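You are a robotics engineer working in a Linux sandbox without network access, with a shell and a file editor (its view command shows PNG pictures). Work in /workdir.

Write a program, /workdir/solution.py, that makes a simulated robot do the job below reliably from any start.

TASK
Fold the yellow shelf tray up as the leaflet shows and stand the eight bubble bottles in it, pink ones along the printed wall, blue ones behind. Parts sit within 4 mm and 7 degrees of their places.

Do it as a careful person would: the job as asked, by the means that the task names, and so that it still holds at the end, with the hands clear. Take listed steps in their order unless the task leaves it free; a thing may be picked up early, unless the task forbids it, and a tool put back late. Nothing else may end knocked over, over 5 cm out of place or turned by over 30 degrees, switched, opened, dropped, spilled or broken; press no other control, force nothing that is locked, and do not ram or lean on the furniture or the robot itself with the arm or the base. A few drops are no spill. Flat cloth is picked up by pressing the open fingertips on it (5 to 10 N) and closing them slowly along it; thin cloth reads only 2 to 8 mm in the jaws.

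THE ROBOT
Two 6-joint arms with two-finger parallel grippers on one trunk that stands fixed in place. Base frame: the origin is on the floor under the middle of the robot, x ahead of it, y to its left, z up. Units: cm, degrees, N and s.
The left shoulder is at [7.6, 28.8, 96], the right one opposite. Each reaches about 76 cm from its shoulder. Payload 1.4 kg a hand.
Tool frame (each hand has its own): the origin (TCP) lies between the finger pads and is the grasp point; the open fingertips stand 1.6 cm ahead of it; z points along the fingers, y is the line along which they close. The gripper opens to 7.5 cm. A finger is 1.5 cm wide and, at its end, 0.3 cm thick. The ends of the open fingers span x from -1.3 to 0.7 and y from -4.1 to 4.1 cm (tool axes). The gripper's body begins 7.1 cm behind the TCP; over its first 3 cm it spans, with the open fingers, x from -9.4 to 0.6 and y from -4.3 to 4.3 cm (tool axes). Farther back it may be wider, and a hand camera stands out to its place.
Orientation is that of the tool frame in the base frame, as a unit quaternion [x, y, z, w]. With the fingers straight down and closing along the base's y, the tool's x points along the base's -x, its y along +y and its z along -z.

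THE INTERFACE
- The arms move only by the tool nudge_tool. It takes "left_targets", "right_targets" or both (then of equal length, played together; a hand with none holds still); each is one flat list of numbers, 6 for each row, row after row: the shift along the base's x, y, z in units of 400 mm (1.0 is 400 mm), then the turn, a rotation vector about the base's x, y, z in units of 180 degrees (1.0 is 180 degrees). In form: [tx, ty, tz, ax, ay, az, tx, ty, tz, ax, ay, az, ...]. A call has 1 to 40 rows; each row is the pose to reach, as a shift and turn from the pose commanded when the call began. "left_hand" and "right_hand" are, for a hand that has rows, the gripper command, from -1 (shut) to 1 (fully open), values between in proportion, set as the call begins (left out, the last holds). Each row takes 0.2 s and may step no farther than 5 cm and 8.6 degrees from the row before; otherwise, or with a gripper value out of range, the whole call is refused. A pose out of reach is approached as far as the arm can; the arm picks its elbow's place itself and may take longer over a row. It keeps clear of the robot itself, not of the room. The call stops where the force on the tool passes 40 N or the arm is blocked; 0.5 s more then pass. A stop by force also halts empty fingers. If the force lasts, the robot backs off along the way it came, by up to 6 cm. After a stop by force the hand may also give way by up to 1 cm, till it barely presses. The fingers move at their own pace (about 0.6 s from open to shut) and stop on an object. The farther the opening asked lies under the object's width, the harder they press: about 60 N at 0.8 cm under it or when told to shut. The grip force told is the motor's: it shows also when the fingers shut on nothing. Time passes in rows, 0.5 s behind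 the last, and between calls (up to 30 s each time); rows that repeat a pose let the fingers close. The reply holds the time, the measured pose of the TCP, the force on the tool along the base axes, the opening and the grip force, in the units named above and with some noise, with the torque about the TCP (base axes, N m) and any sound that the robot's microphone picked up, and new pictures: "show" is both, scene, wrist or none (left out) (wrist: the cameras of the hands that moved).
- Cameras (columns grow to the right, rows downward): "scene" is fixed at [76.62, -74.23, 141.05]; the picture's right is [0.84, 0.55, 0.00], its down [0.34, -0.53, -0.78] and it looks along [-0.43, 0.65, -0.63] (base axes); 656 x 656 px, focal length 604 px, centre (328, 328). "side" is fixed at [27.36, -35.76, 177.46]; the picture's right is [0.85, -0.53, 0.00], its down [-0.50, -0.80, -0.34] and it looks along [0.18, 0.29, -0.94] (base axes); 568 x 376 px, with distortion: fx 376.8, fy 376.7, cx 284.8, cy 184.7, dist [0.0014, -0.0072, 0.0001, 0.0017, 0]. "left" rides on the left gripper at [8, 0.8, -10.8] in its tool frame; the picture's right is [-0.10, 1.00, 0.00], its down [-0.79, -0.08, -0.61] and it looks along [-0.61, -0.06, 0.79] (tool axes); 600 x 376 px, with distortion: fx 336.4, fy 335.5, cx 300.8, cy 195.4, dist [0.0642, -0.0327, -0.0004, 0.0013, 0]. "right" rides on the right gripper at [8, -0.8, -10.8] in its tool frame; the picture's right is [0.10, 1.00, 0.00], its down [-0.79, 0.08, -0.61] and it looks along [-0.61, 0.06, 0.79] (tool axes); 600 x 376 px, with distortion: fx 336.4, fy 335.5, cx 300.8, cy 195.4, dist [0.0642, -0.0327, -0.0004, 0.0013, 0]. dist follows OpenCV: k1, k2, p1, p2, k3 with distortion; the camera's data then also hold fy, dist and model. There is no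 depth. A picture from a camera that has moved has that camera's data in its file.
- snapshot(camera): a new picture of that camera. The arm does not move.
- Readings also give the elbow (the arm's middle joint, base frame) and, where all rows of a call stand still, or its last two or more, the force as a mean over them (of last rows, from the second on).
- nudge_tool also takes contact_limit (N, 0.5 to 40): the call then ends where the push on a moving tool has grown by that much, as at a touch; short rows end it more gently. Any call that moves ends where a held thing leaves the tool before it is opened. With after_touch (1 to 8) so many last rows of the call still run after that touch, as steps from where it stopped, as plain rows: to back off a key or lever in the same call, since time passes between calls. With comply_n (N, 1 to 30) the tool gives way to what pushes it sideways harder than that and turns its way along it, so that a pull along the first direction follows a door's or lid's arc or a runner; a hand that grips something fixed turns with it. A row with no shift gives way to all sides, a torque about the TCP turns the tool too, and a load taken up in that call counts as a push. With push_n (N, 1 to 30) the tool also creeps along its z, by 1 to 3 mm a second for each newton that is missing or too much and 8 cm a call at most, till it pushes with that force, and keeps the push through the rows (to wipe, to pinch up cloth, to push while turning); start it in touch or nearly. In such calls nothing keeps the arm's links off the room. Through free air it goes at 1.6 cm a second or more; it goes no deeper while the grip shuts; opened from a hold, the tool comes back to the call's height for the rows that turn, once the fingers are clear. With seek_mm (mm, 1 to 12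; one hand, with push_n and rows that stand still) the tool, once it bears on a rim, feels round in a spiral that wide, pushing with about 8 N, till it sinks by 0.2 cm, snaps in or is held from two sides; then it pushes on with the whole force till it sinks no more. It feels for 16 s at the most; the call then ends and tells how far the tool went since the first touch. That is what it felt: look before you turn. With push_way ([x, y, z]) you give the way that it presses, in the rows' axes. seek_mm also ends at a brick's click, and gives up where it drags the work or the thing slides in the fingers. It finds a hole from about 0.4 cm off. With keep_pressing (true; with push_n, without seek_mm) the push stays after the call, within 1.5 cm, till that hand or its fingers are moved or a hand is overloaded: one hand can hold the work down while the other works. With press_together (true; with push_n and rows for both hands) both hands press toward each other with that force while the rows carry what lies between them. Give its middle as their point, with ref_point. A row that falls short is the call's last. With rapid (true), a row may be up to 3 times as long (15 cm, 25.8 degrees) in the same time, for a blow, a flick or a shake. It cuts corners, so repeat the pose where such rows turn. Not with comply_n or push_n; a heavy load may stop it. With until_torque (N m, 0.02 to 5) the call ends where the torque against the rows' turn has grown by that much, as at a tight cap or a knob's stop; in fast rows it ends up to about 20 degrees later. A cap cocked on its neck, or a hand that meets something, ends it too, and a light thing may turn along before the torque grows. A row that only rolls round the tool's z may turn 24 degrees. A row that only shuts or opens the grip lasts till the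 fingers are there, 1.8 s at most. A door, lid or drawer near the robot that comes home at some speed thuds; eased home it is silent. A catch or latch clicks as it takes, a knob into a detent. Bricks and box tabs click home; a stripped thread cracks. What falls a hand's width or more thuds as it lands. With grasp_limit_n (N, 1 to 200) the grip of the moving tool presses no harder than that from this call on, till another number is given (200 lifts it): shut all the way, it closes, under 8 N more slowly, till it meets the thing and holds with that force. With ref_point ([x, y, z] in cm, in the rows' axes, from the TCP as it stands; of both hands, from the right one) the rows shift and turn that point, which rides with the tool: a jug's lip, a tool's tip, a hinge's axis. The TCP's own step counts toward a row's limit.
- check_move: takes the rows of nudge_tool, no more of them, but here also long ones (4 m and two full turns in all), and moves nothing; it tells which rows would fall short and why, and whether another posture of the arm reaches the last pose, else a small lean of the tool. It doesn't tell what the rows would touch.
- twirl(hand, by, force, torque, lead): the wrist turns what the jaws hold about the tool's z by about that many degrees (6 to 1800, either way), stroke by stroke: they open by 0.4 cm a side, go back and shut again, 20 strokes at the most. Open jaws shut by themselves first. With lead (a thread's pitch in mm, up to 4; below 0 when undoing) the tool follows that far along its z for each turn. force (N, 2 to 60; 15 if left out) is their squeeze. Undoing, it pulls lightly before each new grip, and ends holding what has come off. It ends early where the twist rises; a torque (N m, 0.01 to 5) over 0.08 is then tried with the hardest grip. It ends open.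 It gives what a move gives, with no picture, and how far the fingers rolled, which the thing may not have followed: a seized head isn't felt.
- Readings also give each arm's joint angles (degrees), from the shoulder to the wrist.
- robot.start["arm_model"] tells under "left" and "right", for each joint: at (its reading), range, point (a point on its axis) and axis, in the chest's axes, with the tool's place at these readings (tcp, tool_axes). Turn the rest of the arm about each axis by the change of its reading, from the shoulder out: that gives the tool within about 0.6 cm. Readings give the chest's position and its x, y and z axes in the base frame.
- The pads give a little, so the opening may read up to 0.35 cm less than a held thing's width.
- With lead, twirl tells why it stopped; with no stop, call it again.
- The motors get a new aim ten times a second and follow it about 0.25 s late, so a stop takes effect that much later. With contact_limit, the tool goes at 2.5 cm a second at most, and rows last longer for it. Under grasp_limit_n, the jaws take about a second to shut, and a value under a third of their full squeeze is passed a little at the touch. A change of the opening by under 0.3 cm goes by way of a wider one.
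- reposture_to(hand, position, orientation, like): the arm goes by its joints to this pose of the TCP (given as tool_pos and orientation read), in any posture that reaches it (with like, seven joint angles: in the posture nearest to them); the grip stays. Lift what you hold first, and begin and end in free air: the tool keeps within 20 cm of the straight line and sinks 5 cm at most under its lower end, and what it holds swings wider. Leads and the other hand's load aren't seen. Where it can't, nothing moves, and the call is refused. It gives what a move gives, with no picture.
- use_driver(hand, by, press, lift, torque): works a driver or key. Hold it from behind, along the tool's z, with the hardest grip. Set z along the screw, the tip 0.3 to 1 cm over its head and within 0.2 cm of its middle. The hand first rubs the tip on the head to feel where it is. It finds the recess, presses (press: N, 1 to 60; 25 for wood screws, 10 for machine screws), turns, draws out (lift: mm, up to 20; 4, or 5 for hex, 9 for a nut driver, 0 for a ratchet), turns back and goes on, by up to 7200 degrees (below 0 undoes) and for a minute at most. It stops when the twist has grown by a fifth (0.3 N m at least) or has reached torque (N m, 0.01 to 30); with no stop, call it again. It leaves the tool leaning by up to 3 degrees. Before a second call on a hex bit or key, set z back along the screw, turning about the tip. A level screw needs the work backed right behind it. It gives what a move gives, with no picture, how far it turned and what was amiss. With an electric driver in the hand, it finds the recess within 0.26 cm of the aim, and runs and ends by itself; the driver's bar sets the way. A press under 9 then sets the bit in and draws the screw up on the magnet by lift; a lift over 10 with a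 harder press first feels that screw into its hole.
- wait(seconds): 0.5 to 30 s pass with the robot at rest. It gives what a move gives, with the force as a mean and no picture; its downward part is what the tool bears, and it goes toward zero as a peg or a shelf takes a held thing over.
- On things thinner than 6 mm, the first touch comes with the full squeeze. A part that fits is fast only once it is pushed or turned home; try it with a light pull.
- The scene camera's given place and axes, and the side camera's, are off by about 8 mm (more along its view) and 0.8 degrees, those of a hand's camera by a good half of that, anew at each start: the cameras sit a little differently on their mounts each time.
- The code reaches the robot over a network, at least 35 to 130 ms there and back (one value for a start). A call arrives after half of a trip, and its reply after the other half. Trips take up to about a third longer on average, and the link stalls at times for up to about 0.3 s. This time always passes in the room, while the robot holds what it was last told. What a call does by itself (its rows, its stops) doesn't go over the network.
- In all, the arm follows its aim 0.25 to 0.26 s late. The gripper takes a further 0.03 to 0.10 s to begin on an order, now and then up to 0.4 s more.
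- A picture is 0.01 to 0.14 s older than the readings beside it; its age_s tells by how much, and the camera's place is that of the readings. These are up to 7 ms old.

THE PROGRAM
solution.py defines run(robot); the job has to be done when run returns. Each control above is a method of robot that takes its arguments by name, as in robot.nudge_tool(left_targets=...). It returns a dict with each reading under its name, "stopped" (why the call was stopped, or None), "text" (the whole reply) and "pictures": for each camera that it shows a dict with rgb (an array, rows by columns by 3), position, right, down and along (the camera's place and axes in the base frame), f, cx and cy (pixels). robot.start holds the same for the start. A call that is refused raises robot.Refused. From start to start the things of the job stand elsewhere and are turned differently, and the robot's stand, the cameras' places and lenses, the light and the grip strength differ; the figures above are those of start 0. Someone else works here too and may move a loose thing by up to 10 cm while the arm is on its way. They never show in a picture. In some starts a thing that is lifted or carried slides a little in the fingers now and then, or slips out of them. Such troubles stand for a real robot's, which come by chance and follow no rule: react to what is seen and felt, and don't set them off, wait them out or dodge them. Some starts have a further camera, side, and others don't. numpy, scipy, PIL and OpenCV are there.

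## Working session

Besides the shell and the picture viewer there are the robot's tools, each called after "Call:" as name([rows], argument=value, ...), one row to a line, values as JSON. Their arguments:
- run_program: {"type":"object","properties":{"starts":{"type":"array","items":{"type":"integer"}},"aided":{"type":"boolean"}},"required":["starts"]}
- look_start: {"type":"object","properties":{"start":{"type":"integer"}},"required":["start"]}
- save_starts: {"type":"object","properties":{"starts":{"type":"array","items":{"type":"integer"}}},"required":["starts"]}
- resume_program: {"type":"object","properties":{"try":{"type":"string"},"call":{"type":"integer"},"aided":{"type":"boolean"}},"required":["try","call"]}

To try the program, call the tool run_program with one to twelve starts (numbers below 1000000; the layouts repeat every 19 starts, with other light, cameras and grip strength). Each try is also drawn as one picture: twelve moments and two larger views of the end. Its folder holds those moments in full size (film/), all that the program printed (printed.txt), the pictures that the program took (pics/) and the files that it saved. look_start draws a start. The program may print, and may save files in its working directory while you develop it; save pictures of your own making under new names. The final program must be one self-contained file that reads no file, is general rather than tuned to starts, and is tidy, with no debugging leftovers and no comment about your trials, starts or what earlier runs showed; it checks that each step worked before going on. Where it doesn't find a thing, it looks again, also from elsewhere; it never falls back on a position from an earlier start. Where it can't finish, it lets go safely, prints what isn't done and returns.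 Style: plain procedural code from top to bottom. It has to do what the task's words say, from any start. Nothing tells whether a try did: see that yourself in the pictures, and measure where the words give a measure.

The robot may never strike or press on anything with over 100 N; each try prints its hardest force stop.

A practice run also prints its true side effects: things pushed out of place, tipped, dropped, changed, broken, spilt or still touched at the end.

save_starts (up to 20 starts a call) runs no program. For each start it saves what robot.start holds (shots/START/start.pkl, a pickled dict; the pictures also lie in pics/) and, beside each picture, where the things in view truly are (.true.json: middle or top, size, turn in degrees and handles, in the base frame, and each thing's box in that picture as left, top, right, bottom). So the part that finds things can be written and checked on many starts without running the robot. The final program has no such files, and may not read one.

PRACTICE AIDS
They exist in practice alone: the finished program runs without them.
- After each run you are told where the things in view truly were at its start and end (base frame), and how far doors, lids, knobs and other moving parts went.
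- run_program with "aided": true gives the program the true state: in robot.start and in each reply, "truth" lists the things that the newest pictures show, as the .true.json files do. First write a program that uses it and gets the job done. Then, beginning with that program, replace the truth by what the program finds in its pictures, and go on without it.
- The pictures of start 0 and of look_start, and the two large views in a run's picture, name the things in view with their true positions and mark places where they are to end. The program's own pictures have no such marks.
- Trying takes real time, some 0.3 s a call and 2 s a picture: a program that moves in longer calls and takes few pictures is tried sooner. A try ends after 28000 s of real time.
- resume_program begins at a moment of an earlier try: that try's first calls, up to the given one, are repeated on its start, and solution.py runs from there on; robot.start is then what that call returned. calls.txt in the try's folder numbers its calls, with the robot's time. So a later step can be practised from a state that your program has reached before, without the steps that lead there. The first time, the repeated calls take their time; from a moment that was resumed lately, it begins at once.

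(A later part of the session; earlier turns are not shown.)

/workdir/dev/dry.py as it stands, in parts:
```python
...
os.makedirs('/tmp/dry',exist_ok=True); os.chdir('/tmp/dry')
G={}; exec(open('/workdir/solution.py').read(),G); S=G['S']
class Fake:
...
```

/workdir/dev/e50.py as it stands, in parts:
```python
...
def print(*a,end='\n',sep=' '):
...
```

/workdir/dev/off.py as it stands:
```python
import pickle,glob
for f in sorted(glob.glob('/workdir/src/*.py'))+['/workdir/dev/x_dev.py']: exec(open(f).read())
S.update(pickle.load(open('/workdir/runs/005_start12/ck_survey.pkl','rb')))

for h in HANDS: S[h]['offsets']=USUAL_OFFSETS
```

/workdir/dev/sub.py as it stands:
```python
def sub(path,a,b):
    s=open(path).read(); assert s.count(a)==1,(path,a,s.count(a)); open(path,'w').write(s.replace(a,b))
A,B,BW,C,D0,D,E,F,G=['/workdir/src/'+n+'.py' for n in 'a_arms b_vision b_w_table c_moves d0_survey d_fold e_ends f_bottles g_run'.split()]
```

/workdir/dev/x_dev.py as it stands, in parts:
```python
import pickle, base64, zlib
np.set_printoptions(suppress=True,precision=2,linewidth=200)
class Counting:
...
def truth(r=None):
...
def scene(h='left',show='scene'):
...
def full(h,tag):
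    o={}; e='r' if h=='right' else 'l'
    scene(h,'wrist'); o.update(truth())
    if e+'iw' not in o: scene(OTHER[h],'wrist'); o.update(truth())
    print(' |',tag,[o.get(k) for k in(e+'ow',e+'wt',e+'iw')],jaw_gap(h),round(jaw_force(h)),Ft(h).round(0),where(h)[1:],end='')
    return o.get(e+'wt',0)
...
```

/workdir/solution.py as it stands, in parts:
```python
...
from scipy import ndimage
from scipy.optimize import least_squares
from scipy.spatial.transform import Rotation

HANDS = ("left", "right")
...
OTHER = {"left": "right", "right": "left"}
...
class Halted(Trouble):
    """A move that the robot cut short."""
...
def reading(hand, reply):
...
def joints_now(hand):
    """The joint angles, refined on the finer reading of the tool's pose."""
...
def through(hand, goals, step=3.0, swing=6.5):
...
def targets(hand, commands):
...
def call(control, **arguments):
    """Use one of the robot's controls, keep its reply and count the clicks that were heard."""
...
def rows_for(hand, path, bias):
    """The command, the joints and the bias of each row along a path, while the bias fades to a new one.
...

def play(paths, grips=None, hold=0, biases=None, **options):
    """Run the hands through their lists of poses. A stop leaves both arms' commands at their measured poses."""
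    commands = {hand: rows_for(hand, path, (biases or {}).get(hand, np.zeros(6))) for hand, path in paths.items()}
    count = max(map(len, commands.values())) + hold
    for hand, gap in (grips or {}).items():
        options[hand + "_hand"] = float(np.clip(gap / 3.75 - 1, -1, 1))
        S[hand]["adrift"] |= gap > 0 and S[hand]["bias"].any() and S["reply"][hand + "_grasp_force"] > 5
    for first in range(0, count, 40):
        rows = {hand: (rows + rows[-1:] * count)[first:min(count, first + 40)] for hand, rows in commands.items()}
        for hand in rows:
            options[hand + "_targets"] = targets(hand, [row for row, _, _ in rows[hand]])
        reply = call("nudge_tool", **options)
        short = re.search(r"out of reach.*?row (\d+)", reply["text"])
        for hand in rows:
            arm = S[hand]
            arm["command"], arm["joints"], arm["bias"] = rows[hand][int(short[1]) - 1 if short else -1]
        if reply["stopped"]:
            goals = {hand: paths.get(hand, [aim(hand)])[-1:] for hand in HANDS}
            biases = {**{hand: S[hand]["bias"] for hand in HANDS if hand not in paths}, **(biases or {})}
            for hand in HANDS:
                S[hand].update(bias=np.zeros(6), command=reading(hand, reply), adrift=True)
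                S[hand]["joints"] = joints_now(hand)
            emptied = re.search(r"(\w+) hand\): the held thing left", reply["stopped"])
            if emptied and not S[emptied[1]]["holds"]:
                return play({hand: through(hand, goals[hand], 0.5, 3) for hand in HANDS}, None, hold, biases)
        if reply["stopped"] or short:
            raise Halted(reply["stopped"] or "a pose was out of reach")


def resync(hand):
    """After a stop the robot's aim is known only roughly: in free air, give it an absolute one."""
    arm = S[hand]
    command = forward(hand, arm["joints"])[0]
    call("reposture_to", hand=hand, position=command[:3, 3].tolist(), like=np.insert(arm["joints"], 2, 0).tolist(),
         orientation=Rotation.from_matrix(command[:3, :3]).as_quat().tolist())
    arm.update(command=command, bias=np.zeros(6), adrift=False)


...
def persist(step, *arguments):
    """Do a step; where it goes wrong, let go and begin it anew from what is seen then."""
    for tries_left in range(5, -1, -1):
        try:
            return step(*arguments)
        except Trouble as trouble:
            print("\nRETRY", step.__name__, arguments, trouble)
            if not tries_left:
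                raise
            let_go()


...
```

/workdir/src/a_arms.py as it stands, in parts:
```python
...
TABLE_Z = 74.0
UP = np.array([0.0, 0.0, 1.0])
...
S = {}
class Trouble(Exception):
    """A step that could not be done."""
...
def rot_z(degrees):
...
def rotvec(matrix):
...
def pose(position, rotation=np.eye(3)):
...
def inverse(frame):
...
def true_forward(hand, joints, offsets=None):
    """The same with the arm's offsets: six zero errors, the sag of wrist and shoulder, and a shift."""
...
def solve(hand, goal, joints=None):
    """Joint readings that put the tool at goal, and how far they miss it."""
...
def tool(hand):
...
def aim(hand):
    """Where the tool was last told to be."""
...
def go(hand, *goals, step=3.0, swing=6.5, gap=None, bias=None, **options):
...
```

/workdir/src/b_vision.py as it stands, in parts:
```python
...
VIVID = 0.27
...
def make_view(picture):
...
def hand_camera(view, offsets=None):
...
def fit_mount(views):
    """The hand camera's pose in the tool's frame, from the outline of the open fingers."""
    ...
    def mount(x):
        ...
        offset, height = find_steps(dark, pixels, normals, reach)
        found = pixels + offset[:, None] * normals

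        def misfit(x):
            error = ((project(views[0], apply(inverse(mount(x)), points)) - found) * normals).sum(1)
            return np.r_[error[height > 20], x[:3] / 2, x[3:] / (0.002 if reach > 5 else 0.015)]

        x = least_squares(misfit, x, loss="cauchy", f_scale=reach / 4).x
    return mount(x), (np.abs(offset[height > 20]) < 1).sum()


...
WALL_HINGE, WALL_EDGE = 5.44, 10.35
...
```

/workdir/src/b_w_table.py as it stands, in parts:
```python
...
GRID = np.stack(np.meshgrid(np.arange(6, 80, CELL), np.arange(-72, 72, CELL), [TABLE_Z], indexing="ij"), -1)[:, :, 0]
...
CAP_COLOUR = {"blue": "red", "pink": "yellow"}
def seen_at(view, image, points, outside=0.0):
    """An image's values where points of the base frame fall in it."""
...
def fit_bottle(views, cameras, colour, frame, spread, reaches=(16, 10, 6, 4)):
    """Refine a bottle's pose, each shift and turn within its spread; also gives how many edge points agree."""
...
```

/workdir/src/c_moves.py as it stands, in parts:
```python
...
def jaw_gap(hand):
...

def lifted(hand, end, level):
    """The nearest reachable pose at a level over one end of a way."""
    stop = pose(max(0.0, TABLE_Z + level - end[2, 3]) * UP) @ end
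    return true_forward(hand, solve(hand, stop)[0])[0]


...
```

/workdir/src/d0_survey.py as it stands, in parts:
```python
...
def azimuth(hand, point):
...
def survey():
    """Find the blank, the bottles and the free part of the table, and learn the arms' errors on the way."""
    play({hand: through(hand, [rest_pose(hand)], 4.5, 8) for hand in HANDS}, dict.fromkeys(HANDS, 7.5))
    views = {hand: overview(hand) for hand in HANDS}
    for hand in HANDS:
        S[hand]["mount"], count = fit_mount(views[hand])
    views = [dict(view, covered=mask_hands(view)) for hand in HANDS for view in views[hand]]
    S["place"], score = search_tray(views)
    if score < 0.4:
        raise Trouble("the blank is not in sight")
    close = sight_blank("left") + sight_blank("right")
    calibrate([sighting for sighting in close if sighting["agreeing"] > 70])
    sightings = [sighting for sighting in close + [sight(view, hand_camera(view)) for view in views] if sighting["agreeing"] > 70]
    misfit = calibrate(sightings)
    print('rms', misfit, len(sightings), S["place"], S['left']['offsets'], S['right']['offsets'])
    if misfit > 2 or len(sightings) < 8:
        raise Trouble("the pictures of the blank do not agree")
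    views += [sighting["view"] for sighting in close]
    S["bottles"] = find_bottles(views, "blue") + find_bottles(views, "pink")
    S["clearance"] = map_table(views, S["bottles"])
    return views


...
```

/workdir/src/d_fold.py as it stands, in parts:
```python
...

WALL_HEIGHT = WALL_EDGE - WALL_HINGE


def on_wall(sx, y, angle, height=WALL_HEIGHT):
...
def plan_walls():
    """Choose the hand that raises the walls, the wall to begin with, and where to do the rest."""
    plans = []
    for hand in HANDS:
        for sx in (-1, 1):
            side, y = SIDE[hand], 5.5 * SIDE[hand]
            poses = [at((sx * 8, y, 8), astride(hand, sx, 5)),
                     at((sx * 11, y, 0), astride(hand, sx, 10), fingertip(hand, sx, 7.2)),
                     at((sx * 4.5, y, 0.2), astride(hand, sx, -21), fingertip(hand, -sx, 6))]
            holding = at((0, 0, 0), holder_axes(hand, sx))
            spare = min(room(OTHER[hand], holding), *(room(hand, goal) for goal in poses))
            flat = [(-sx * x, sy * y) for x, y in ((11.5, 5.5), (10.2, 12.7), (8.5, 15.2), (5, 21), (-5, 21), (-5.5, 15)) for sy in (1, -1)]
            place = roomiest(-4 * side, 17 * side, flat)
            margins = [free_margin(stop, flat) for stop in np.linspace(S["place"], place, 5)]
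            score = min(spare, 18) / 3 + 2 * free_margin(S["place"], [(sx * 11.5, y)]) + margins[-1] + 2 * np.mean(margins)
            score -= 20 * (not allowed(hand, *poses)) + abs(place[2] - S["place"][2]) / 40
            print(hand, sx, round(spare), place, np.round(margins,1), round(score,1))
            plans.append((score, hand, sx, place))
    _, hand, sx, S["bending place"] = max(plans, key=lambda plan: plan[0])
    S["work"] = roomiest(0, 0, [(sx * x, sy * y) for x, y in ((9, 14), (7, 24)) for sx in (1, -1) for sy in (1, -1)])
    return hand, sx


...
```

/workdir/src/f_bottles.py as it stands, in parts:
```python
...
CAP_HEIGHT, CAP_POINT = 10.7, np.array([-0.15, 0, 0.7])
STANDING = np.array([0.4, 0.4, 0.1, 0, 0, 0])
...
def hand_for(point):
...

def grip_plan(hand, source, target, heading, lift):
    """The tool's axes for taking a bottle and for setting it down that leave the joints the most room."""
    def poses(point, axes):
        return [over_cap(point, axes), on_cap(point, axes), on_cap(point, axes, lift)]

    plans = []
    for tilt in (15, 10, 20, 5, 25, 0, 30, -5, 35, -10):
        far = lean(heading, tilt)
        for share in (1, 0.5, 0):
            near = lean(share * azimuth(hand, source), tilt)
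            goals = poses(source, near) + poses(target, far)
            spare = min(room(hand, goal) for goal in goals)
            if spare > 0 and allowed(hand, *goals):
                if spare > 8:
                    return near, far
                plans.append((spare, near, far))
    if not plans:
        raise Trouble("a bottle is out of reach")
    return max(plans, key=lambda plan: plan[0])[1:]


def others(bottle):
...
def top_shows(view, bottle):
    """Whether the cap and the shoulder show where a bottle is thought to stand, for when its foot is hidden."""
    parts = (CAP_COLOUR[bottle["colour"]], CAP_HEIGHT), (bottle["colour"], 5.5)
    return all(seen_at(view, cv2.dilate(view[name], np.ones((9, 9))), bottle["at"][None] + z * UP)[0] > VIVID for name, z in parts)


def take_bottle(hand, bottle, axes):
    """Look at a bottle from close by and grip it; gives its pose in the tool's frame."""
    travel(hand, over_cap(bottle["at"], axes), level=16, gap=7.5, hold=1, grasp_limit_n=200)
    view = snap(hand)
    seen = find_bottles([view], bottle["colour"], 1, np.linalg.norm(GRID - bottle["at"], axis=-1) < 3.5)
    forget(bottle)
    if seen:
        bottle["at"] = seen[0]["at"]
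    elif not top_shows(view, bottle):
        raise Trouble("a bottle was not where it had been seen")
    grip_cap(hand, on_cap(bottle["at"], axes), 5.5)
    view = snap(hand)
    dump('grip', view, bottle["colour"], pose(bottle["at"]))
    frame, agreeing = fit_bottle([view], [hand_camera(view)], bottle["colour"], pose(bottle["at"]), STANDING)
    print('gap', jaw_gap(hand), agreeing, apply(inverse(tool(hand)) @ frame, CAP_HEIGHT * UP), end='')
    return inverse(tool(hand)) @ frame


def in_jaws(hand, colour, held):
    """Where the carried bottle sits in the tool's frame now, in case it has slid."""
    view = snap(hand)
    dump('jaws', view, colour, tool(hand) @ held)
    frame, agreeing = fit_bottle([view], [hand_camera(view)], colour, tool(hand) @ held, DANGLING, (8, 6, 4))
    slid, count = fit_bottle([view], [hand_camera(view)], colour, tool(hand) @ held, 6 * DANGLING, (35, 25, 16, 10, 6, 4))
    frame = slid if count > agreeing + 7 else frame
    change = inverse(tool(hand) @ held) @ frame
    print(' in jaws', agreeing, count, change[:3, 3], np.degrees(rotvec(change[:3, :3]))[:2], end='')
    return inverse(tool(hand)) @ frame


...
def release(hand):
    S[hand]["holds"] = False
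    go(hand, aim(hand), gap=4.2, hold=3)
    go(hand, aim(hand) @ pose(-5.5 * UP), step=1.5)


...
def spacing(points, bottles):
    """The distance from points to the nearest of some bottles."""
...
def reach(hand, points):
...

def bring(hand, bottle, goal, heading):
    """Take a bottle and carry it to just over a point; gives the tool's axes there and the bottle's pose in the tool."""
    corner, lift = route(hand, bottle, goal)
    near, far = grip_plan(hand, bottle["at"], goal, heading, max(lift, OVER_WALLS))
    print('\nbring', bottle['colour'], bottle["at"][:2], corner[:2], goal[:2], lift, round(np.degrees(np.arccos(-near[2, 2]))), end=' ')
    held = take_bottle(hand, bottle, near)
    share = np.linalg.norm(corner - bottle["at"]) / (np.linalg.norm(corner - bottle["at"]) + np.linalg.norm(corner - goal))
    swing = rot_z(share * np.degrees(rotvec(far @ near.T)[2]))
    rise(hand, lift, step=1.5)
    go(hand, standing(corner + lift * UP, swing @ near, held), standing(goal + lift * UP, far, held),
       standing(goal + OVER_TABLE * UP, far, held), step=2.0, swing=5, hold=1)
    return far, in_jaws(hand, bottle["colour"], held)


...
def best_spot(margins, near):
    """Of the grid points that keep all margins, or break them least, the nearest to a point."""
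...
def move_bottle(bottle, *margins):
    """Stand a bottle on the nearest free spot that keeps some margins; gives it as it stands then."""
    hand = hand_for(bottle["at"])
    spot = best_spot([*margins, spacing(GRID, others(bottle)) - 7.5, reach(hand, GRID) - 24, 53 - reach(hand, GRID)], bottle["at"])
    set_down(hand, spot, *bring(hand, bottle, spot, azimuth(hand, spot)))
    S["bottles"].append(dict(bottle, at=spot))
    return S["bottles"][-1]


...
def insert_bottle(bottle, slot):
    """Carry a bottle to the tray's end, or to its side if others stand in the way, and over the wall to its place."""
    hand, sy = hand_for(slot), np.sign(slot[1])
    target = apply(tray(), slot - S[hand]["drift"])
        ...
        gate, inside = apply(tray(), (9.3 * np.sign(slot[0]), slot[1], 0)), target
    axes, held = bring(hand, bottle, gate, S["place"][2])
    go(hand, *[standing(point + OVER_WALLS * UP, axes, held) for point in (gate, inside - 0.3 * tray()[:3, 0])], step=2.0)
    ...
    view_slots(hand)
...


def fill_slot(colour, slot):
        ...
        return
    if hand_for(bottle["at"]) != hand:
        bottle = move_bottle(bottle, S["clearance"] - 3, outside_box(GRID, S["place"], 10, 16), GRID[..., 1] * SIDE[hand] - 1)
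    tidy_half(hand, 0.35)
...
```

View /workdir/pics/a.png

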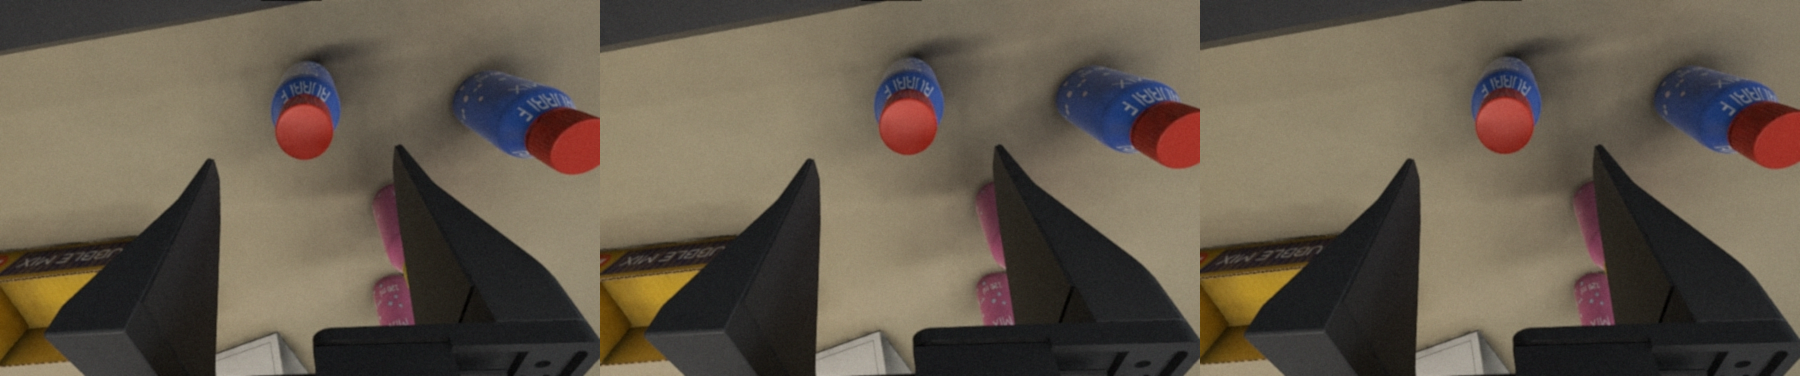

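```bash
cd /workdir && cat > /tmp/t.py <<'E'
__name__='x'; exec(open('/workdir/dev/zb.py').read())
for n in ('638','696','754'):
    rgb=cv2.imread(f'runs/128_start32/pics/{n}_left.png')[...,::-1]
    v=make_view(dict(rgb=rgb,right=[1,0,0],down=[0,1,0],along=[0,0,1],position=[0,0,0]))
    print(v['red'][100:160:5,305], v['pink'][100:160:5,305], rgb[135,305])
E
python3 /tmp/t.py; cat dev/zv.py | head -30; cat src/e_ends.py
```

```text
[0.24 0.42 0.35 0.33 0.33 0.34 0.37 0.4  0.45 0.49 0.5  0.52] [0.19 0.12 0.15 0.17 0.17 0.16 0.14 0.13 0.1  0.08 0.08 0.07] [148  58  49]
[0.4  0.33 0.33 0.33 0.33 0.33 0.36 0.41 0.45 0.48 0.5  0.01] [0.13 0.17 0.16 0.16 0.17 0.16 0.16 0.13 0.11 0.08 0.06 0.17] [149  56  49]
[ 0.34  0.35  0.34  0.33  0.33  0.34  0.35  0.39  0.44  0.47  0.54 -0.15] [0.15 0.16 0.18 0.16 0.15 0.16 0.15 0.13 0.1  0.09 0.04 0.13] [146  58  50]
# zv.py file x,y,w,h [name=angle ...] : zoomed replay of a look
exec(open('/workdir/dev/off.py').read())
import sys
def load(f):
    V,st,spans,t=pickle.load(open(f,'rb')); S.update(st); S.pop('robot',None)
    V=[{**v,**make_view(v)} for v in V]; return [dict(v,covered=mask_hands(v)) for v in V],spans,t
def zoom(v,cam,box,k=3,reach=4):
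    x,y,w,h=box
    im=cv2.resize((255*(v['rgb'][y:y+h,x:x+w,::-1]/255.)**.7).astype('u1'),None,fx=k,fy=k,interpolation=cv2.INTER_CUBIC)
    fr=inverse(cam)@tray_frame(S['place']); m,n=match_edges(v,fr,S['angles'],reach)
    P=project(v,carry(panel_maps(fr,S['angles'])[m[0]],m[1]))
    T=lambda p:tuple(np.round((p-[x,y]+.5)*k-.5).astype(int))
    for p,q in zip(P,m[2]): cv2.line(im,T(p),T(q),(0,0,255),1); cv2.circle(im,T(p),2,(255,0,0),-1)
    return im
if __name__=='__main__':
    ims=[]
    for a in sys.argv[1:]:
        f,box,*ang=a.split(':'); V,spans,t=load(f)
        for s in ang: n,x=s.split('='); S['angles'][KEYS[n]]=float(x); spans=None
        sup=track(V,spans); cams,sup=fit_tray(V,[hand_camera(v) for v in V],(8,4,3))
        print(sup,S['place']-[*t['T'][0][:2],t['T'][1]+90],{NAME[k]:round(float(v)) for k,v in S['angles'].items()})
        ims.append(zoom(V[0],cams[0],tuple(map(int,box.split(',')))))
    cv2.imwrite('pics/a.png',np.vstack(ims))


# ---------------------------------------------------------------- end walls

def tipped(sy, degrees, lift):
    """The holding hand's pose with the tray tipped about its end sy."""
    held, swing = inverse(tray()) @ holding_pose(), rot_x(-sy * degrees)
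    point = apply(held, TIP)
    height = lift + (swing @ (point - [0, sy * END_HINGE, 0]))[2]
    return at((point[0], point[1] - sy * degrees / 25, height), swing @ held[:3, :3])


def end_angles(sy, outer, top, inner):
    return {("outer", sy): outer, ("top", sy): top, ("inner", sy): inner}


def end_guesses(sy):
    """An end flap lying low, rolled over more or less and sprung back, or standing in its slots."""
    low = [end_angles(sy, outer, 1.5, 1.5) for outer in np.arange(1, 60, 3)]
    sprung = [end_angles(sy, outer, top, inner) for outer in range(42, 64, 4)
              for top in range(8, 66, 7) for inner in range(top, 66, 7)]
    return [*low, *sprung, end_angles(sy, 89.5, 84, 95)] if S["rolled"][sy] else low


def crease_end(hand):
    """Tip the tray so that the table bends the end flap up far enough for the fingers."""
    sy, holder = SIDE[hand], OTHER[hand]
    take_wall(holder, -1)
    move_tray(S["work"] - [0, 3 * sy, -10 * sy])
    travel(hand, rest_pose(hand))
    go(holder, tipped(sy, 0, 1.0))
    go(holder, *[tipped(sy, angle, 0.7) for angle in (20, 35, 45, 58)], step=1.2, swing=4, hold=1)
    wait(7)
    go(holder, *[tipped(sy, angle, 1.0) for angle in (45, 30, 15, 0)], step=1.5, swing=5, hold=1)
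    move_tray(S["work"])
    drop_wall()
    inspect(hand, end_guesses(sy))
    if S["angles"]["outer", sy] < 17:
        raise Trouble("an end flap still lies flat")


# Outer wall, top and inner wall angles; jaw gap, outward lean of the hand, force.
ROLL_STAGES = ((40, 6, 6, 0, 15, 2), (55, 12, 12, 0, 15, 2), (72, 20, 20, 1.5, 20, 3), (84, 30, 30, 3, 20, 3),
               (86, 38, 38, 4.5, 20, 4), (86, 46, 46, 4.5, 20, 5), (88, 54, 54, 4.3, 20, 6), (88, 62, 62, 3.8, 15, 6),
               (90, 70, 70, 3.2, 8, 4))


def jaw_tip(hand, gap):
    """The tip of the outer finger of a hand astride its own end wall; of the inner one for a negative gap."""
    return TIP + [0, SIDE[hand] * gap / 2, 0]


def roll_end(hand):
    """Lead the end flap over the ears with one finger while the other comes down outside the wall."""
    sy, axes = SIDE[hand], lean(0, 10, -15 * SIDE[hand])
    travel(hand, at((-2, sy * 22, 1.2), axes), gap=0, grasp_limit_n=200)
    S["rolled"][sy] = True
    for y, z in ((19.8, 1.5), (18.7, 3.3)):
        push(hand, (-2, sy * y, z), axes, force=(0, -sy * 2, 1))
    for outer, top, inner, gap, side, force in ROLL_STAGES:
        feel_tray()
        folds = end_angles(sy, outer, max(top, S["angles"]["top", sy]), max(inner, S["angles"]["inner", sy]))
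        flap = panel_frames({**S["angles"], **folds})["inner", sy]
        push(hand, apply(flap, (-2, sy * (INNER_HINGE + 3), -0.15)), lean(0, 10, -side * sy),
             jaw_tip(hand, -gap), force * flap[:3, 2], step=0.5, gap=gap, hold=2)
    full(hand, 'roll')


def retake_end(hand):
    """Push a flap that was rolled and has sprung back upright, and close the other finger over it."""
    sy = SIDE[hand]
    travel(hand, at((-2, sy * 16, 2.8), lean(0, 10, -25 * sy), jaw_tip(hand, 7)), gap=7, grasp_limit_n=200)
    for y, z, gap, side in ((13, 2.8, 7, 25), (11.8, 3.4, 7, 25), (10.7, 3.6, 7, 25), (10.7, 3.6, 5.6, 20),
                            (10.7, 3.4, 4.4, 12), (10.7, 2.6, 3.4, 4)):
        push(hand, (-2, sy * y, z), lean(0, 10, -side * sy), jaw_tip(hand, gap), (0, -sy * 4, 0), gap=gap, hold=2)


def pinch_end(hand):
    """Squeeze the end wall near its foot, then ease the grip and draw it down until the tabs click; gives its middle."""
    sy, axes, middle = SIDE[hand], lean(0, 10), None
    feel_tray()
    for y, z, gap in ((9.3, 2.4, 3.2), (9.2, 1.3, 3.2), (9.7, 1.3, 2.2)):
        push(hand, (-2, sy * y, z), axes, gap=gap, hold=3)
    for squeeze in (15, 22, 10, 30, 15):
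        push(hand, (-2, sy * 10.2, 1.5), axes, gap=0, hold=7)
        thickness = jaw_gap(hand)
        full(hand, 'pinch')
        if thickness < 1.1:
            middle = where(hand)
            push(hand, middle, axes, force=(0, 0, -26), gap=0, grasp_limit_n=squeeze, hold=6)
            full(hand, squeeze)
        push(hand, (-2, sy * 10.2, 1.7 if thickness < 1.1 else 1.1), axes, gap=thickness + 0.35, hold=3, grasp_limit_n=200)
        if S["clicks"] >= 2:
            break
    go(hand, aim(hand), gap=2.5, hold=3)
    rise(hand, 6, step=1.5)
    if middle is None:
        raise Trouble("an inner wall did not come upright")
    return middle


def press_rim(hand, middle):
    """Press the rim of the end wall down with shut fingers."""
    sy, axes = SIDE[hand], lean(0, 10)
    for inward in (0.2, 0.0, 0.4):
        above = at((0, middle[1] - sy * inward, 6.3), axes)
        go(hand, above, gap=0, hold=4)
        settle(hand, above)
        spot = apply(inverse(tray()) @ aim(hand), TIP) * [1, 1, 0]
        for force in (6, 14, 22):
            push(hand, spot + 5.3 * UP, axes, force=(0, 0, -force), hold=3)
            if where(hand)[2] < 4.6:
                break
        full(hand, force)
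        on_rim = where(hand)[2] > 4.6
        go(hand, above, step=0.6)
        if on_rim and S["clicks"] >= 2:
            return
    raise Trouble("the tabs of an end wall did not click")


def close_end(hand):
    sy = SIDE[hand]
    inspect(hand, end_guesses(sy))
    if S["angles"]["outer", sy] < 17:
        crease_end(hand)
    take_wall(OTHER[hand], -1, 6.5)
    move_tray(S["work"] - [0, 2 * sy, 0])
    set_tray(89, force=10)
    inspect(hand)
    if S["angles"]["outer", sy] < 80:
        S["clicks"] = 0
        (roll_end if S["angles"]["top", sy] + S["angles"]["inner", sy] < 85 else retake_end)(hand)
    else:
        travel(hand, at((-2, sy * 10, 6.5), lean(0, 10)), gap=4.5)
        push(hand, (-2, sy * 10, 2.4), lean(0, 10), step=1.0)
    press_rim(hand, pinch_end(hand))
    S["angles"].update(end_angles(sy, 89.5, 89, 90))
    inspect(hand)
    drop_wall()
```

```bash
cd /workdir && cat > /tmp/ed.py <<'E'
exec(open('dev/sub.py').read())
sub(F,'''    parts = (CAP_COLOUR[bottle["colour"]], CAP_HEIGHT), (bottle["colour"], 5.5)
    return all(seen_at(view, cv2.dilate(view[name], np.ones((9, 9))), bottle["at"][None] + z * UP)[0] > VIVID for name, z in parts)
''','''    cap = seen_at(view, view[CAP_COLOUR[bottle["colour"]]], bottle["at"][None] + CAP_HEIGHT * UP)
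    shoulder = seen_at(view, view[bottle["colour"]], bottle["at"] + [rot_z(angle) @ (1.8, 0, 6.5) for angle in range(0, 360, 20)])
    return cap[0] > VIVID and (shoulder > VIVID).sum() > 2
''')
sub(F,'''    elif not top_shows(view, bottle):
        raise Trouble("a bottle was not where it had been seen")
''','''    elif top_shows(view, bottle):
        bottle["at"] = fit_bottle([view], [hand_camera(view)], bottle["colour"], pose(bottle["at"]), STANDING)[0][:3, 3]
    else:
        raise Trouble("a bottle was not where it had been seen")
''')
sub(F,'def grip_plan(hand, source, target, heading, lift):','def grip_plan(hand, source, stops, heading, lift):')
sub(F,'goals = poses(source, near) + poses(target, far)','goals = poses(source, near) + [goal for stop in stops for goal in poses(stop, far)]')
sub(F,'def bring(hand, bottle, goal, heading):','def bring(hand, bottle, heading, goal, *later):')
sub(F,'grip_plan(hand, bottle["at"], goal, heading,','grip_plan(hand, bottle["at"], (goal, *later), heading,')
sub(F,'bring(hand, bottle, spot, azimuth(hand, spot))','bring(hand, bottle, azimuth(hand, spot), spot)')
sub(F,'bring(hand, bottle, gate, S["place"][2])','bring(hand, bottle, S["place"][2], gate, target)')
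sub(F,'''    if hand_for(bottle["at"]) != hand:
        bottle = move''','''    if hand_for(bottle["at"]) != hand or reach(hand, bottle["at"]) < 20:
        bottle = move''')
sub(F,'go(hand, aim(hand) @ pose(-5.5 * UP), step=1.5)','go(hand, reachable(hand, aim(hand) @ pose(-5.5 * UP)), step=1.5)')
sub(C,'''def lifted(hand, end, level):
    """The nearest reachable pose at a level over one end of a way."""
    stop = pose(max(0.0, TABLE_Z + level - end[2, 3]) * UP) @ end
    return true_forward(hand, solve(hand, stop)[0])[0]
''','''def reachable(hand, goal):
    """The nearest pose that the arm can take."""
    return true_forward(hand, solve(hand, goal)[0])[0]


def lifted(hand, end, level):
    return reachable(hand, pose(max(0.0, TABLE_Z + level - end[2, 3]) * UP) @ end)
''')
E
python3 /tmp/ed.py; for s in 35 34 29; do echo == $s; grep -n -B4 -A1 "STOP\|SHORT" runs/128_start$s/log.txt | cut -c1-420; done
```

```text
== 35
15- look146 0.95 [ 37.56  -2.75 -23.86] [0.86 0.15 0.14] fw=0/-0.0
16-
17- look151 0.91 [ 37.54  -2.91 -23.87] [ 0.84 -0.01  0.13] fw=0/0.0
18- [touch T=([36.7, -2.9, 74.1], -114.0, 0) g7.2/3 F-5,-2,7 H3,-0,12 [-10.81  -6.23   0.19]] [touch  g7.23/4 F-7,-0,3 H3,-0,12 [-10.27  -6.32   0.2 ]]
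19:  STOP call 161 stopped in row 3 (right hand): the force on the tool passed its limit at 40 N (the readings are from after the stop); the commanded pose is now the measured one
20-
--
44- [touch T=([38.9, 4.5, 74.1], -107.0, 0) fw=85.6 lfe=-5.7 g7.23/2 F6,-1,5 H-2,2,17 [10.43 -5.94  0.07]] [-26 T=([38.8, 4.5, 74.1], -108.0, 0) bw=37.8 g6.4/9 F12,-0,19 H-5,2,15] [rest T=([38.7, 4.5, 74.1], -108.0, 0) bw=19.1 g7.49/0 F-0,1,-1 H-4,1,15]
45-
46- look285 0.79 [ 39.83   5.73 -18.  ] [ 1.13  1.23 -0.  ] bw=7/19.1
47- [touch  g7.23/2 F7,-0,5 H-4,0,16 [10.28 -5.78  0.12]] [-26 T=([38.6, 4.5, 74.1], -108.0, 0) bw=62.8 g6.08/9 F11,1,17 H-4,1,15]
48:  STOP call 305 stopped in row 1 (left hand): the force on the tool passed its limit at 40 N (the readings are from after the stop); the commanded pose is now the measured one
49-
== 34
14-bring pink [53.36 23.59] [52. 30.] [51. 35.] 1.2 15 gap 2.87 33 [-0.04  0.03  0.5 ] in jaws 31 35 [-0.06 -0.04 -0.22] [-0.19 -0.07] down [-0.12 -0.03  0.26]
15-bring blue [35.93 19.84] [36. 22.] [35.5 39. ] 1.2 15 gap 2.87 30 [-0.16 -0.    0.49] in jaws 26 25 [-0.01 -0.01 -0.04] [-0.04 -0.21] down [-0.01 -0.01  0.15]
16- look172 0.97 [50.56 -2.79 -7.26] [-0.14 -0.39 -0.26] fw=0/-0.0
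17-
18:  SHORT call 173 ["left hand out of reach, approached as far as the arm can: row 13 (row 13: the arm can't take that pose from this posture; short by 0.4 cm and 0.0 degrees)"]
19-
== 29
20- [touch  g7.22/2 F-5,2,1 H2,0,10 [-10.25   5.76   0.23]] [-26 T=([49.6, 4.0, 74.1], -88.0, 0) fw=58.2 g5.9/8 F-12,-1,19 H3,-0,10] [rest fw=31.9 g7.5/0 F-1,1,-1 H2,0,11]
21-
22- look185 0.90 [49.38  4.12  1.76] [-0.22  0.12 -0.24] fw=28/31.9
23- [touch  g7.33/3 F-8,3,9 H0,-1,14 [-11.55   6.08   0.14]] [touch fw=35.3 g7.33/2 F-4,-1,2 H2,0,15 [-9.29  5.98  0.39]] [57 fw=58.2 g7.35/3 F-6,3,2 H3,0,16] [79 fw=80.3 g7.35/2 F-7,1,-4 H2,1,16] [back T=([49.7, 4.0, 74.1], -88.0, 0) fw=70.9 g7.31/1 F-4,-0,-0 H2,0,16] [pinch fw=90.0 g0.21/57 F-0,0,8 H2,1,15 [-5.48  5.26  2.38]]
24:  SHORT call 197 ["right hand out of reach, approached as far as the arm can: row 4 (row 4: the arm can't take that pose from this posture; short by 0.4 cm and 0.0 degrees)"]
25-
```

```bash
cd /workdir && ls runs/128_start33 | grep -v pkl; ls runs/128_start33/film | head -30; cat runs/128_start33/printed.txt | head; grep -n "note(\|full(\|dump(\|terror\|'dbg'\|print(\|scene(\|checkpoint\|truth" src/*.py | cut -c1-170
```

```text
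calls.txt
film
film.png
log.txt
pics
printed.txt
solution.py
00_0s.png
01_50s.png
02_99s.png
03_141s.png
04_218s.png
05_353s.png
06_541s.png
07_709s.png
08_875s.png
09_1023s.png
10_1258s.png
11_1541s.png
src/b_vision.py:211:    return [apply(frames[name], np.c_[panel[3], np.full(len(panel[3]), CARD / 2)]) for name, panel in PANELS.items()]
src/b_vision.py:237:    nearest = np.full(len(points), np.inf)
src/b_vision.py:282:    grid = np.stack([*np.meshgrid(xs, ys), np.full((len(ys), len(xs)), z)], -1)
src/b_w_table.py:130:            bottles.append({"colour": colour, "at": np.array([*frame[:2, 3], TABLE_Z]), 'dbg': (votes.max(), agreeing, len(showing))})
src/b_w_table.py:163:    print(' fallen', best[0], agreeing, apply(frame, 5.9 * UP), frame[:3, 2])
src/c_moves.py:117:            print("\nRETRY", step.__name__, arguments, trouble)
src/d0_survey.py:53:    print('rms', misfit, len(sightings), S["place"], S['left']['offsets'], S['right']['offsets'])
src/d_fold.py:32:        note('touch', hand, tip=outer)
src/d_fold.py:49:        note(roll, hand)
src/d_fold.py:53:    note('rest', hand, True)
src/d_fold.py:66:        note(round(angle), hand)
src/d_fold.py:71:    note('back', hand)
src/d_fold.py:77:    note('pinch', hand, tip=TIP)
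src/d_fold.py:147:        note(angle, hand)
src/d_fold.py:184:            print(hand, sx, round(spare), place, np.round(margins,1), round(score,1))
src/d_fold.py:269:        note(angle, hand)
src/d_fold.py:276:    note('held', hand)
src/d_fold.py:279:    note('rest', hand, True)
src/e_ends.py:66:    full(hand, 'roll')
src/e_ends.py:87:        full(hand, 'pinch')
src/e_ends.py:91:            full(hand, squeeze)
src/e_ends.py:114:        full(hand, force)
src/f_bottles.py:89:    dump('grip', view, bottle["colour"], pose(bottle["at"]))
src/f_bottles.py:91:    print('gap', jaw_gap(hand), agreeing, apply(inverse(tool(hand)) @ frame, CAP_HEIGHT * UP), end='')
src/f_bottles.py:98:    dump('jaws', view, colour, tool(hand) @ held)
src/f_bottles.py:103:    print(' in jaws', agreeing, count, change[:3, 3], np.degrees(rotvec(change[:3, :3]))[:2], end='')
src/f_bottles.py:135:    print(' down', apply(tool(hand), held[:3, 3]) - point, end='')
src/f_bottles.py:170:    print('\nbring', bottle['colour'], bottle["at"][:2], corner[:2], goal[:2], lift, round(np.degrees(np.arccos(-near[2, 2]))), end=' ')
src/f_bottles.py:231:    dump('slots', views)
src/f_bottles.py:237:    print('\n slots', round(share, 2), S["place"], end=' ')
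src/f_bottles.py:248:        print(agreeing, bottle["error"][:2], terror(bottle["slot"]), end='; ')
src/f_bottles.py:307:    print('\n nudge', bottle['slot'][:2], end='')
src/f_fallen.py:71:    print('\n right', round(_, 1), way[0][:3, 2], way[1][2, 3] - way[0][2, 3], way[-1][:3, 3], way[-1][:3, 2], end='')
src/f_fallen.py:74:    dump('fallen', view, colour, frame)
src/f_fallen.py:77:    print(' close', agreeing, apply(seen, 5.9 * UP), seen[:3, 2], end='')
src/f_fallen.py:92:        dump('recount', views)
src/f_fallen.py:98:        print('\nrecount', missing)
src/g_run.py:63:        print(f"Gave up because {trouble}. Not done: {', '.join(name for name, _ in steps)}.")
```

```bash
cd /workdir && cat > /tmp/ed.py <<'E'
exec(open('dev/sub.py').read())
s=open(A).read()
a=s.index('def play('); b=s.index('def resync(')
s=s[:a]+'''def halt(paths, hold, biases):
    """After a stop, take both arms' measured poses as their commands; go on if jaws have merely let go of something."""
    goals = {hand: paths.get(hand, [aim(hand)])[-1:] for hand in HANDS}
    biases = {**{hand: S[hand]["bias"] for hand in HANDS if hand not in paths}, **biases}
    for hand in HANDS:
        S[hand].update(bias=np.zeros(6), command=reading(hand, S["reply"]), adrift=True)
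        S[hand]["joints"] = joints_now(hand)
    emptied = re.search(r"(\\w+) hand\\): the held thing left", S["reply"]["stopped"])
    if not emptied or S[emptied[1]]["holds"]:
        raise Halted(S["reply"]["stopped"])
    play({hand: through(hand, goals[hand], 0.5, 3) for hand in HANDS}, None, hold, biases)


def play(paths, grips=None, hold=0, biases=None, **options):
    """Run the hands through their lists of poses; on the way they may fall a little short of one."""
    biases = biases or {}
    commands = {hand: rows_for(hand, path, biases.get(hand, np.zeros(6))) for hand, path in paths.items()}
    done, count = 0, max(map(len, commands.values())) + hold
    for hand, gap in (grips or {}).items():
        options[hand + "_hand"] = float(np.clip(gap / 3.75 - 1, -1, 1))
        S[hand]["adrift"] |= gap > 0 and S[hand]["bias"].any() and S["reply"][hand + "_grasp_force"] > 5
    while done < count:
        rows = {hand: (rows + rows[-1:] * count)[done:min(count, done + 40)] for hand, rows in commands.items()}
        for hand in rows:
            options[hand + "_targets"] = targets(hand, [row for row, _, _ in rows[hand]])
        reply = call("nudge_tool", **options)
        short = re.search(r"out of reach.*?row (\\d+)(?:.*?short by ([\\d.]+) cm)?", reply["text"])
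        played = int(short[1]) if short else min(40, count - done)
        done += played
        for hand in rows:
            S[hand]["command"], S[hand]["joints"], S[hand]["bias"] = rows[hand][played - 1]
            S[hand]["adrift"] |= bool(short)
        if reply["stopped"]:
            return halt(paths, hold, biases)
        if short and (done == count or float(short[2] or "inf") > 1.5):
            raise Halted("a pose was out of reach")


'''+s[b:]
open(A,'w').write(s)
s=open('dev/x_dev.py').read()
s=s.replace("""    scene(h,'wrist'); o.update(truth())
    if e+'iw' not in o: scene(OTHER[h],'wrist'); o.update(truth())
""","")
open('dev/x_dev.py','w').write(s)
E
python3 /tmp/ed.py; grep -n "Halted" src/*.py
cat > mkfinal.py <<'E'
import glob,re,ast,sys
s=''.join(open(f).read() for f in sorted(glob.glob('/workdir/src/*.py')))
out=[]
for l in s.split('\n'):
    if re.match(r"\s*(note|full|dump|print)\(",l) and 'Gave up' not in l: continue
    out.append(l)
s='\n'.join(out).replace(", 'dbg': (votes.max(), agreeing, len(showing))","")
s=s.replace("""        except Trouble as trouble:
            if not tries_left""","""        except Trouble:
            if not tries_left""")
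s=re.sub(r'\n{4,}','\n\n\n',s)
t=ast.parse(s)
# unused names
defs=[n.name for n in t.body if isinstance(n,(ast.FunctionDef,ast.ClassDef))]+[x.id for n in t.body if isinstance(n,ast.Assign) for g in n.targets for x in ast.walk(g) if isinstance(x,ast.Name)]
used={x.id for x in ast.walk(t) if isinstance(x,ast.Name) and isinstance(x.ctx,ast.Load)}
print('unused globals',[d for d in defs if d not in used])
import builtins
for n in t.body:
    if isinstance(n,ast.FunctionDef):
        st={x.id for x in ast.walk(n) if isinstance(x,ast.Name) and isinstance(x.ctx,ast.Store)}|{a.arg for x in ast.walk(n) if isinstance(x,ast.arguments) for a in x.args+[y for y in (x.vararg,x.kwarg) if y]}|{x.name for x in ast.walk(n) if isinstance(x,(ast.FunctionDef,ast.ExceptHandler))}
        ld={x.id for x in ast.walk(n) if isinstance(x,ast.Name) and isinstance(x.ctx,ast.Load)}
        un=[v for v in st-ld-{'_',None,n.name}]
        ud=[v for v in ld-st-set(defs)-set(dir(builtins))-{'re','np','cv2','ndimage','suppress','product','least_squares','Rotation'}]
        if un or ud: print(n.name,'unused',un,'undefined',ud)
print('long lines',[(i+1,len(l)) for i,l in enumerate(s.split('\n')) if len(l)>130], len(s.split('\n')))
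open(sys.argv[1] if len(sys.argv)>1 else '/workdir/solution.py','w').write(s)
E
python3 mkfinal.py
```

```text
src/a_arms.py:36:class Halted(Trouble):
src/a_arms.py:270:        raise Halted(S["reply"]["stopped"])
src/a_arms.py:296:            raise Halted("a pose was out of reach")
unused globals ['run']
go unused [] undefined ['gap', 'bias', 'swing', 'step']
look unused [] undefined ['guesses']
survey unused ['count'] undefined []
take_bottle unused ['agreeing'] undefined []
in_jaws unused ['change'] undefined []
long lines [(1263, 140), (1700, 131)] 1996
```

```bash
cd /workdir && cat > /tmp/ed.py <<'E'
exec(open('dev/sub.py').read())
sub(A,'''class Halted(Trouble):
    """A move that the robot cut short."""


''','')
s=open(A).read().replace('raise Halted','raise Trouble'); open(A,'w').write(s)
sub(D0,'S[hand]["mount"], count = fit_mount(views[hand])','S[hand]["mount"] = fit_mount(views[hand])')
sub(B,'return mount(x), (np.abs(offset[height > 20]) < 1).sum()','return mount(x)')
sub(F,'''    frame, agreeing = fit_bottle([view], [hand_camera(view)], bottle["colour"], pose(bottle["at"]), STANDING)
    print('gap', jaw_gap(hand), agreeing,''','''    frame, _ = fit_bottle([view], [hand_camera(view)], bottle["colour"], pose(bottle["at"]), STANDING)
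    print('gap', jaw_gap(hand), _,''')
sub(F,'''    change = inverse(tool(hand) @ held) @ frame
    print(' in jaws', agreeing, count, change[:3, 3], np.degrees(rotvec(change[:3, :3]))[:2], end='')
''','''    print(' in jaws', agreeing, count, (change := inverse(tool(hand) @ held) @ frame)[:3, 3], np.degrees(rotvec(change[:3, :3]))[:2], end='')
''')
sub(D,'''            flat = [(-sx * x, sy * y) for x, y in ((11.5, 5.5), (10.2, 12.7), (8.5, 15.2), (5, 21), (-5, 21), (-5.5, 15)) for sy in (1, -1)]
''','''            flat = [(-sx * x, sy * y) for x, y in FLAT_CORNERS for sy in (1, -1)]
''')
sub(D,'''WALL_HEIGHT = WALL_EDGE - WALL_HINGE
''','''WALL_HEIGHT = WALL_EDGE - WALL_HINGE
FLAT_CORNERS = ((11.5, 5.5), (10.2, 12.7), (8.5, 15.2), (5, 21), (-5, 21), (-5.5, 15))
''')
sub(F,'''    spot = best_spot([*margins, spacing(GRID, others(bottle)) - 7.5, reach(hand, GRID) - 24, 53 - reach(hand, GRID)], bottle["at"])
''','''    margins += (spacing(GRID, others(bottle)) - 7.5, reach(hand, GRID) - 24, 53 - reach(hand, GRID))
    spot = best_spot(margins, bottle["at"])
''')
E
python3 /tmp/ed.py; sed -i 's/for a in x.args+\[/for a in x.args+x.kwonlyargs+[/' mkfinal.py; python3 mkfinal.py
```

```text
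unused globals ['run']
long lines [] 1993
```

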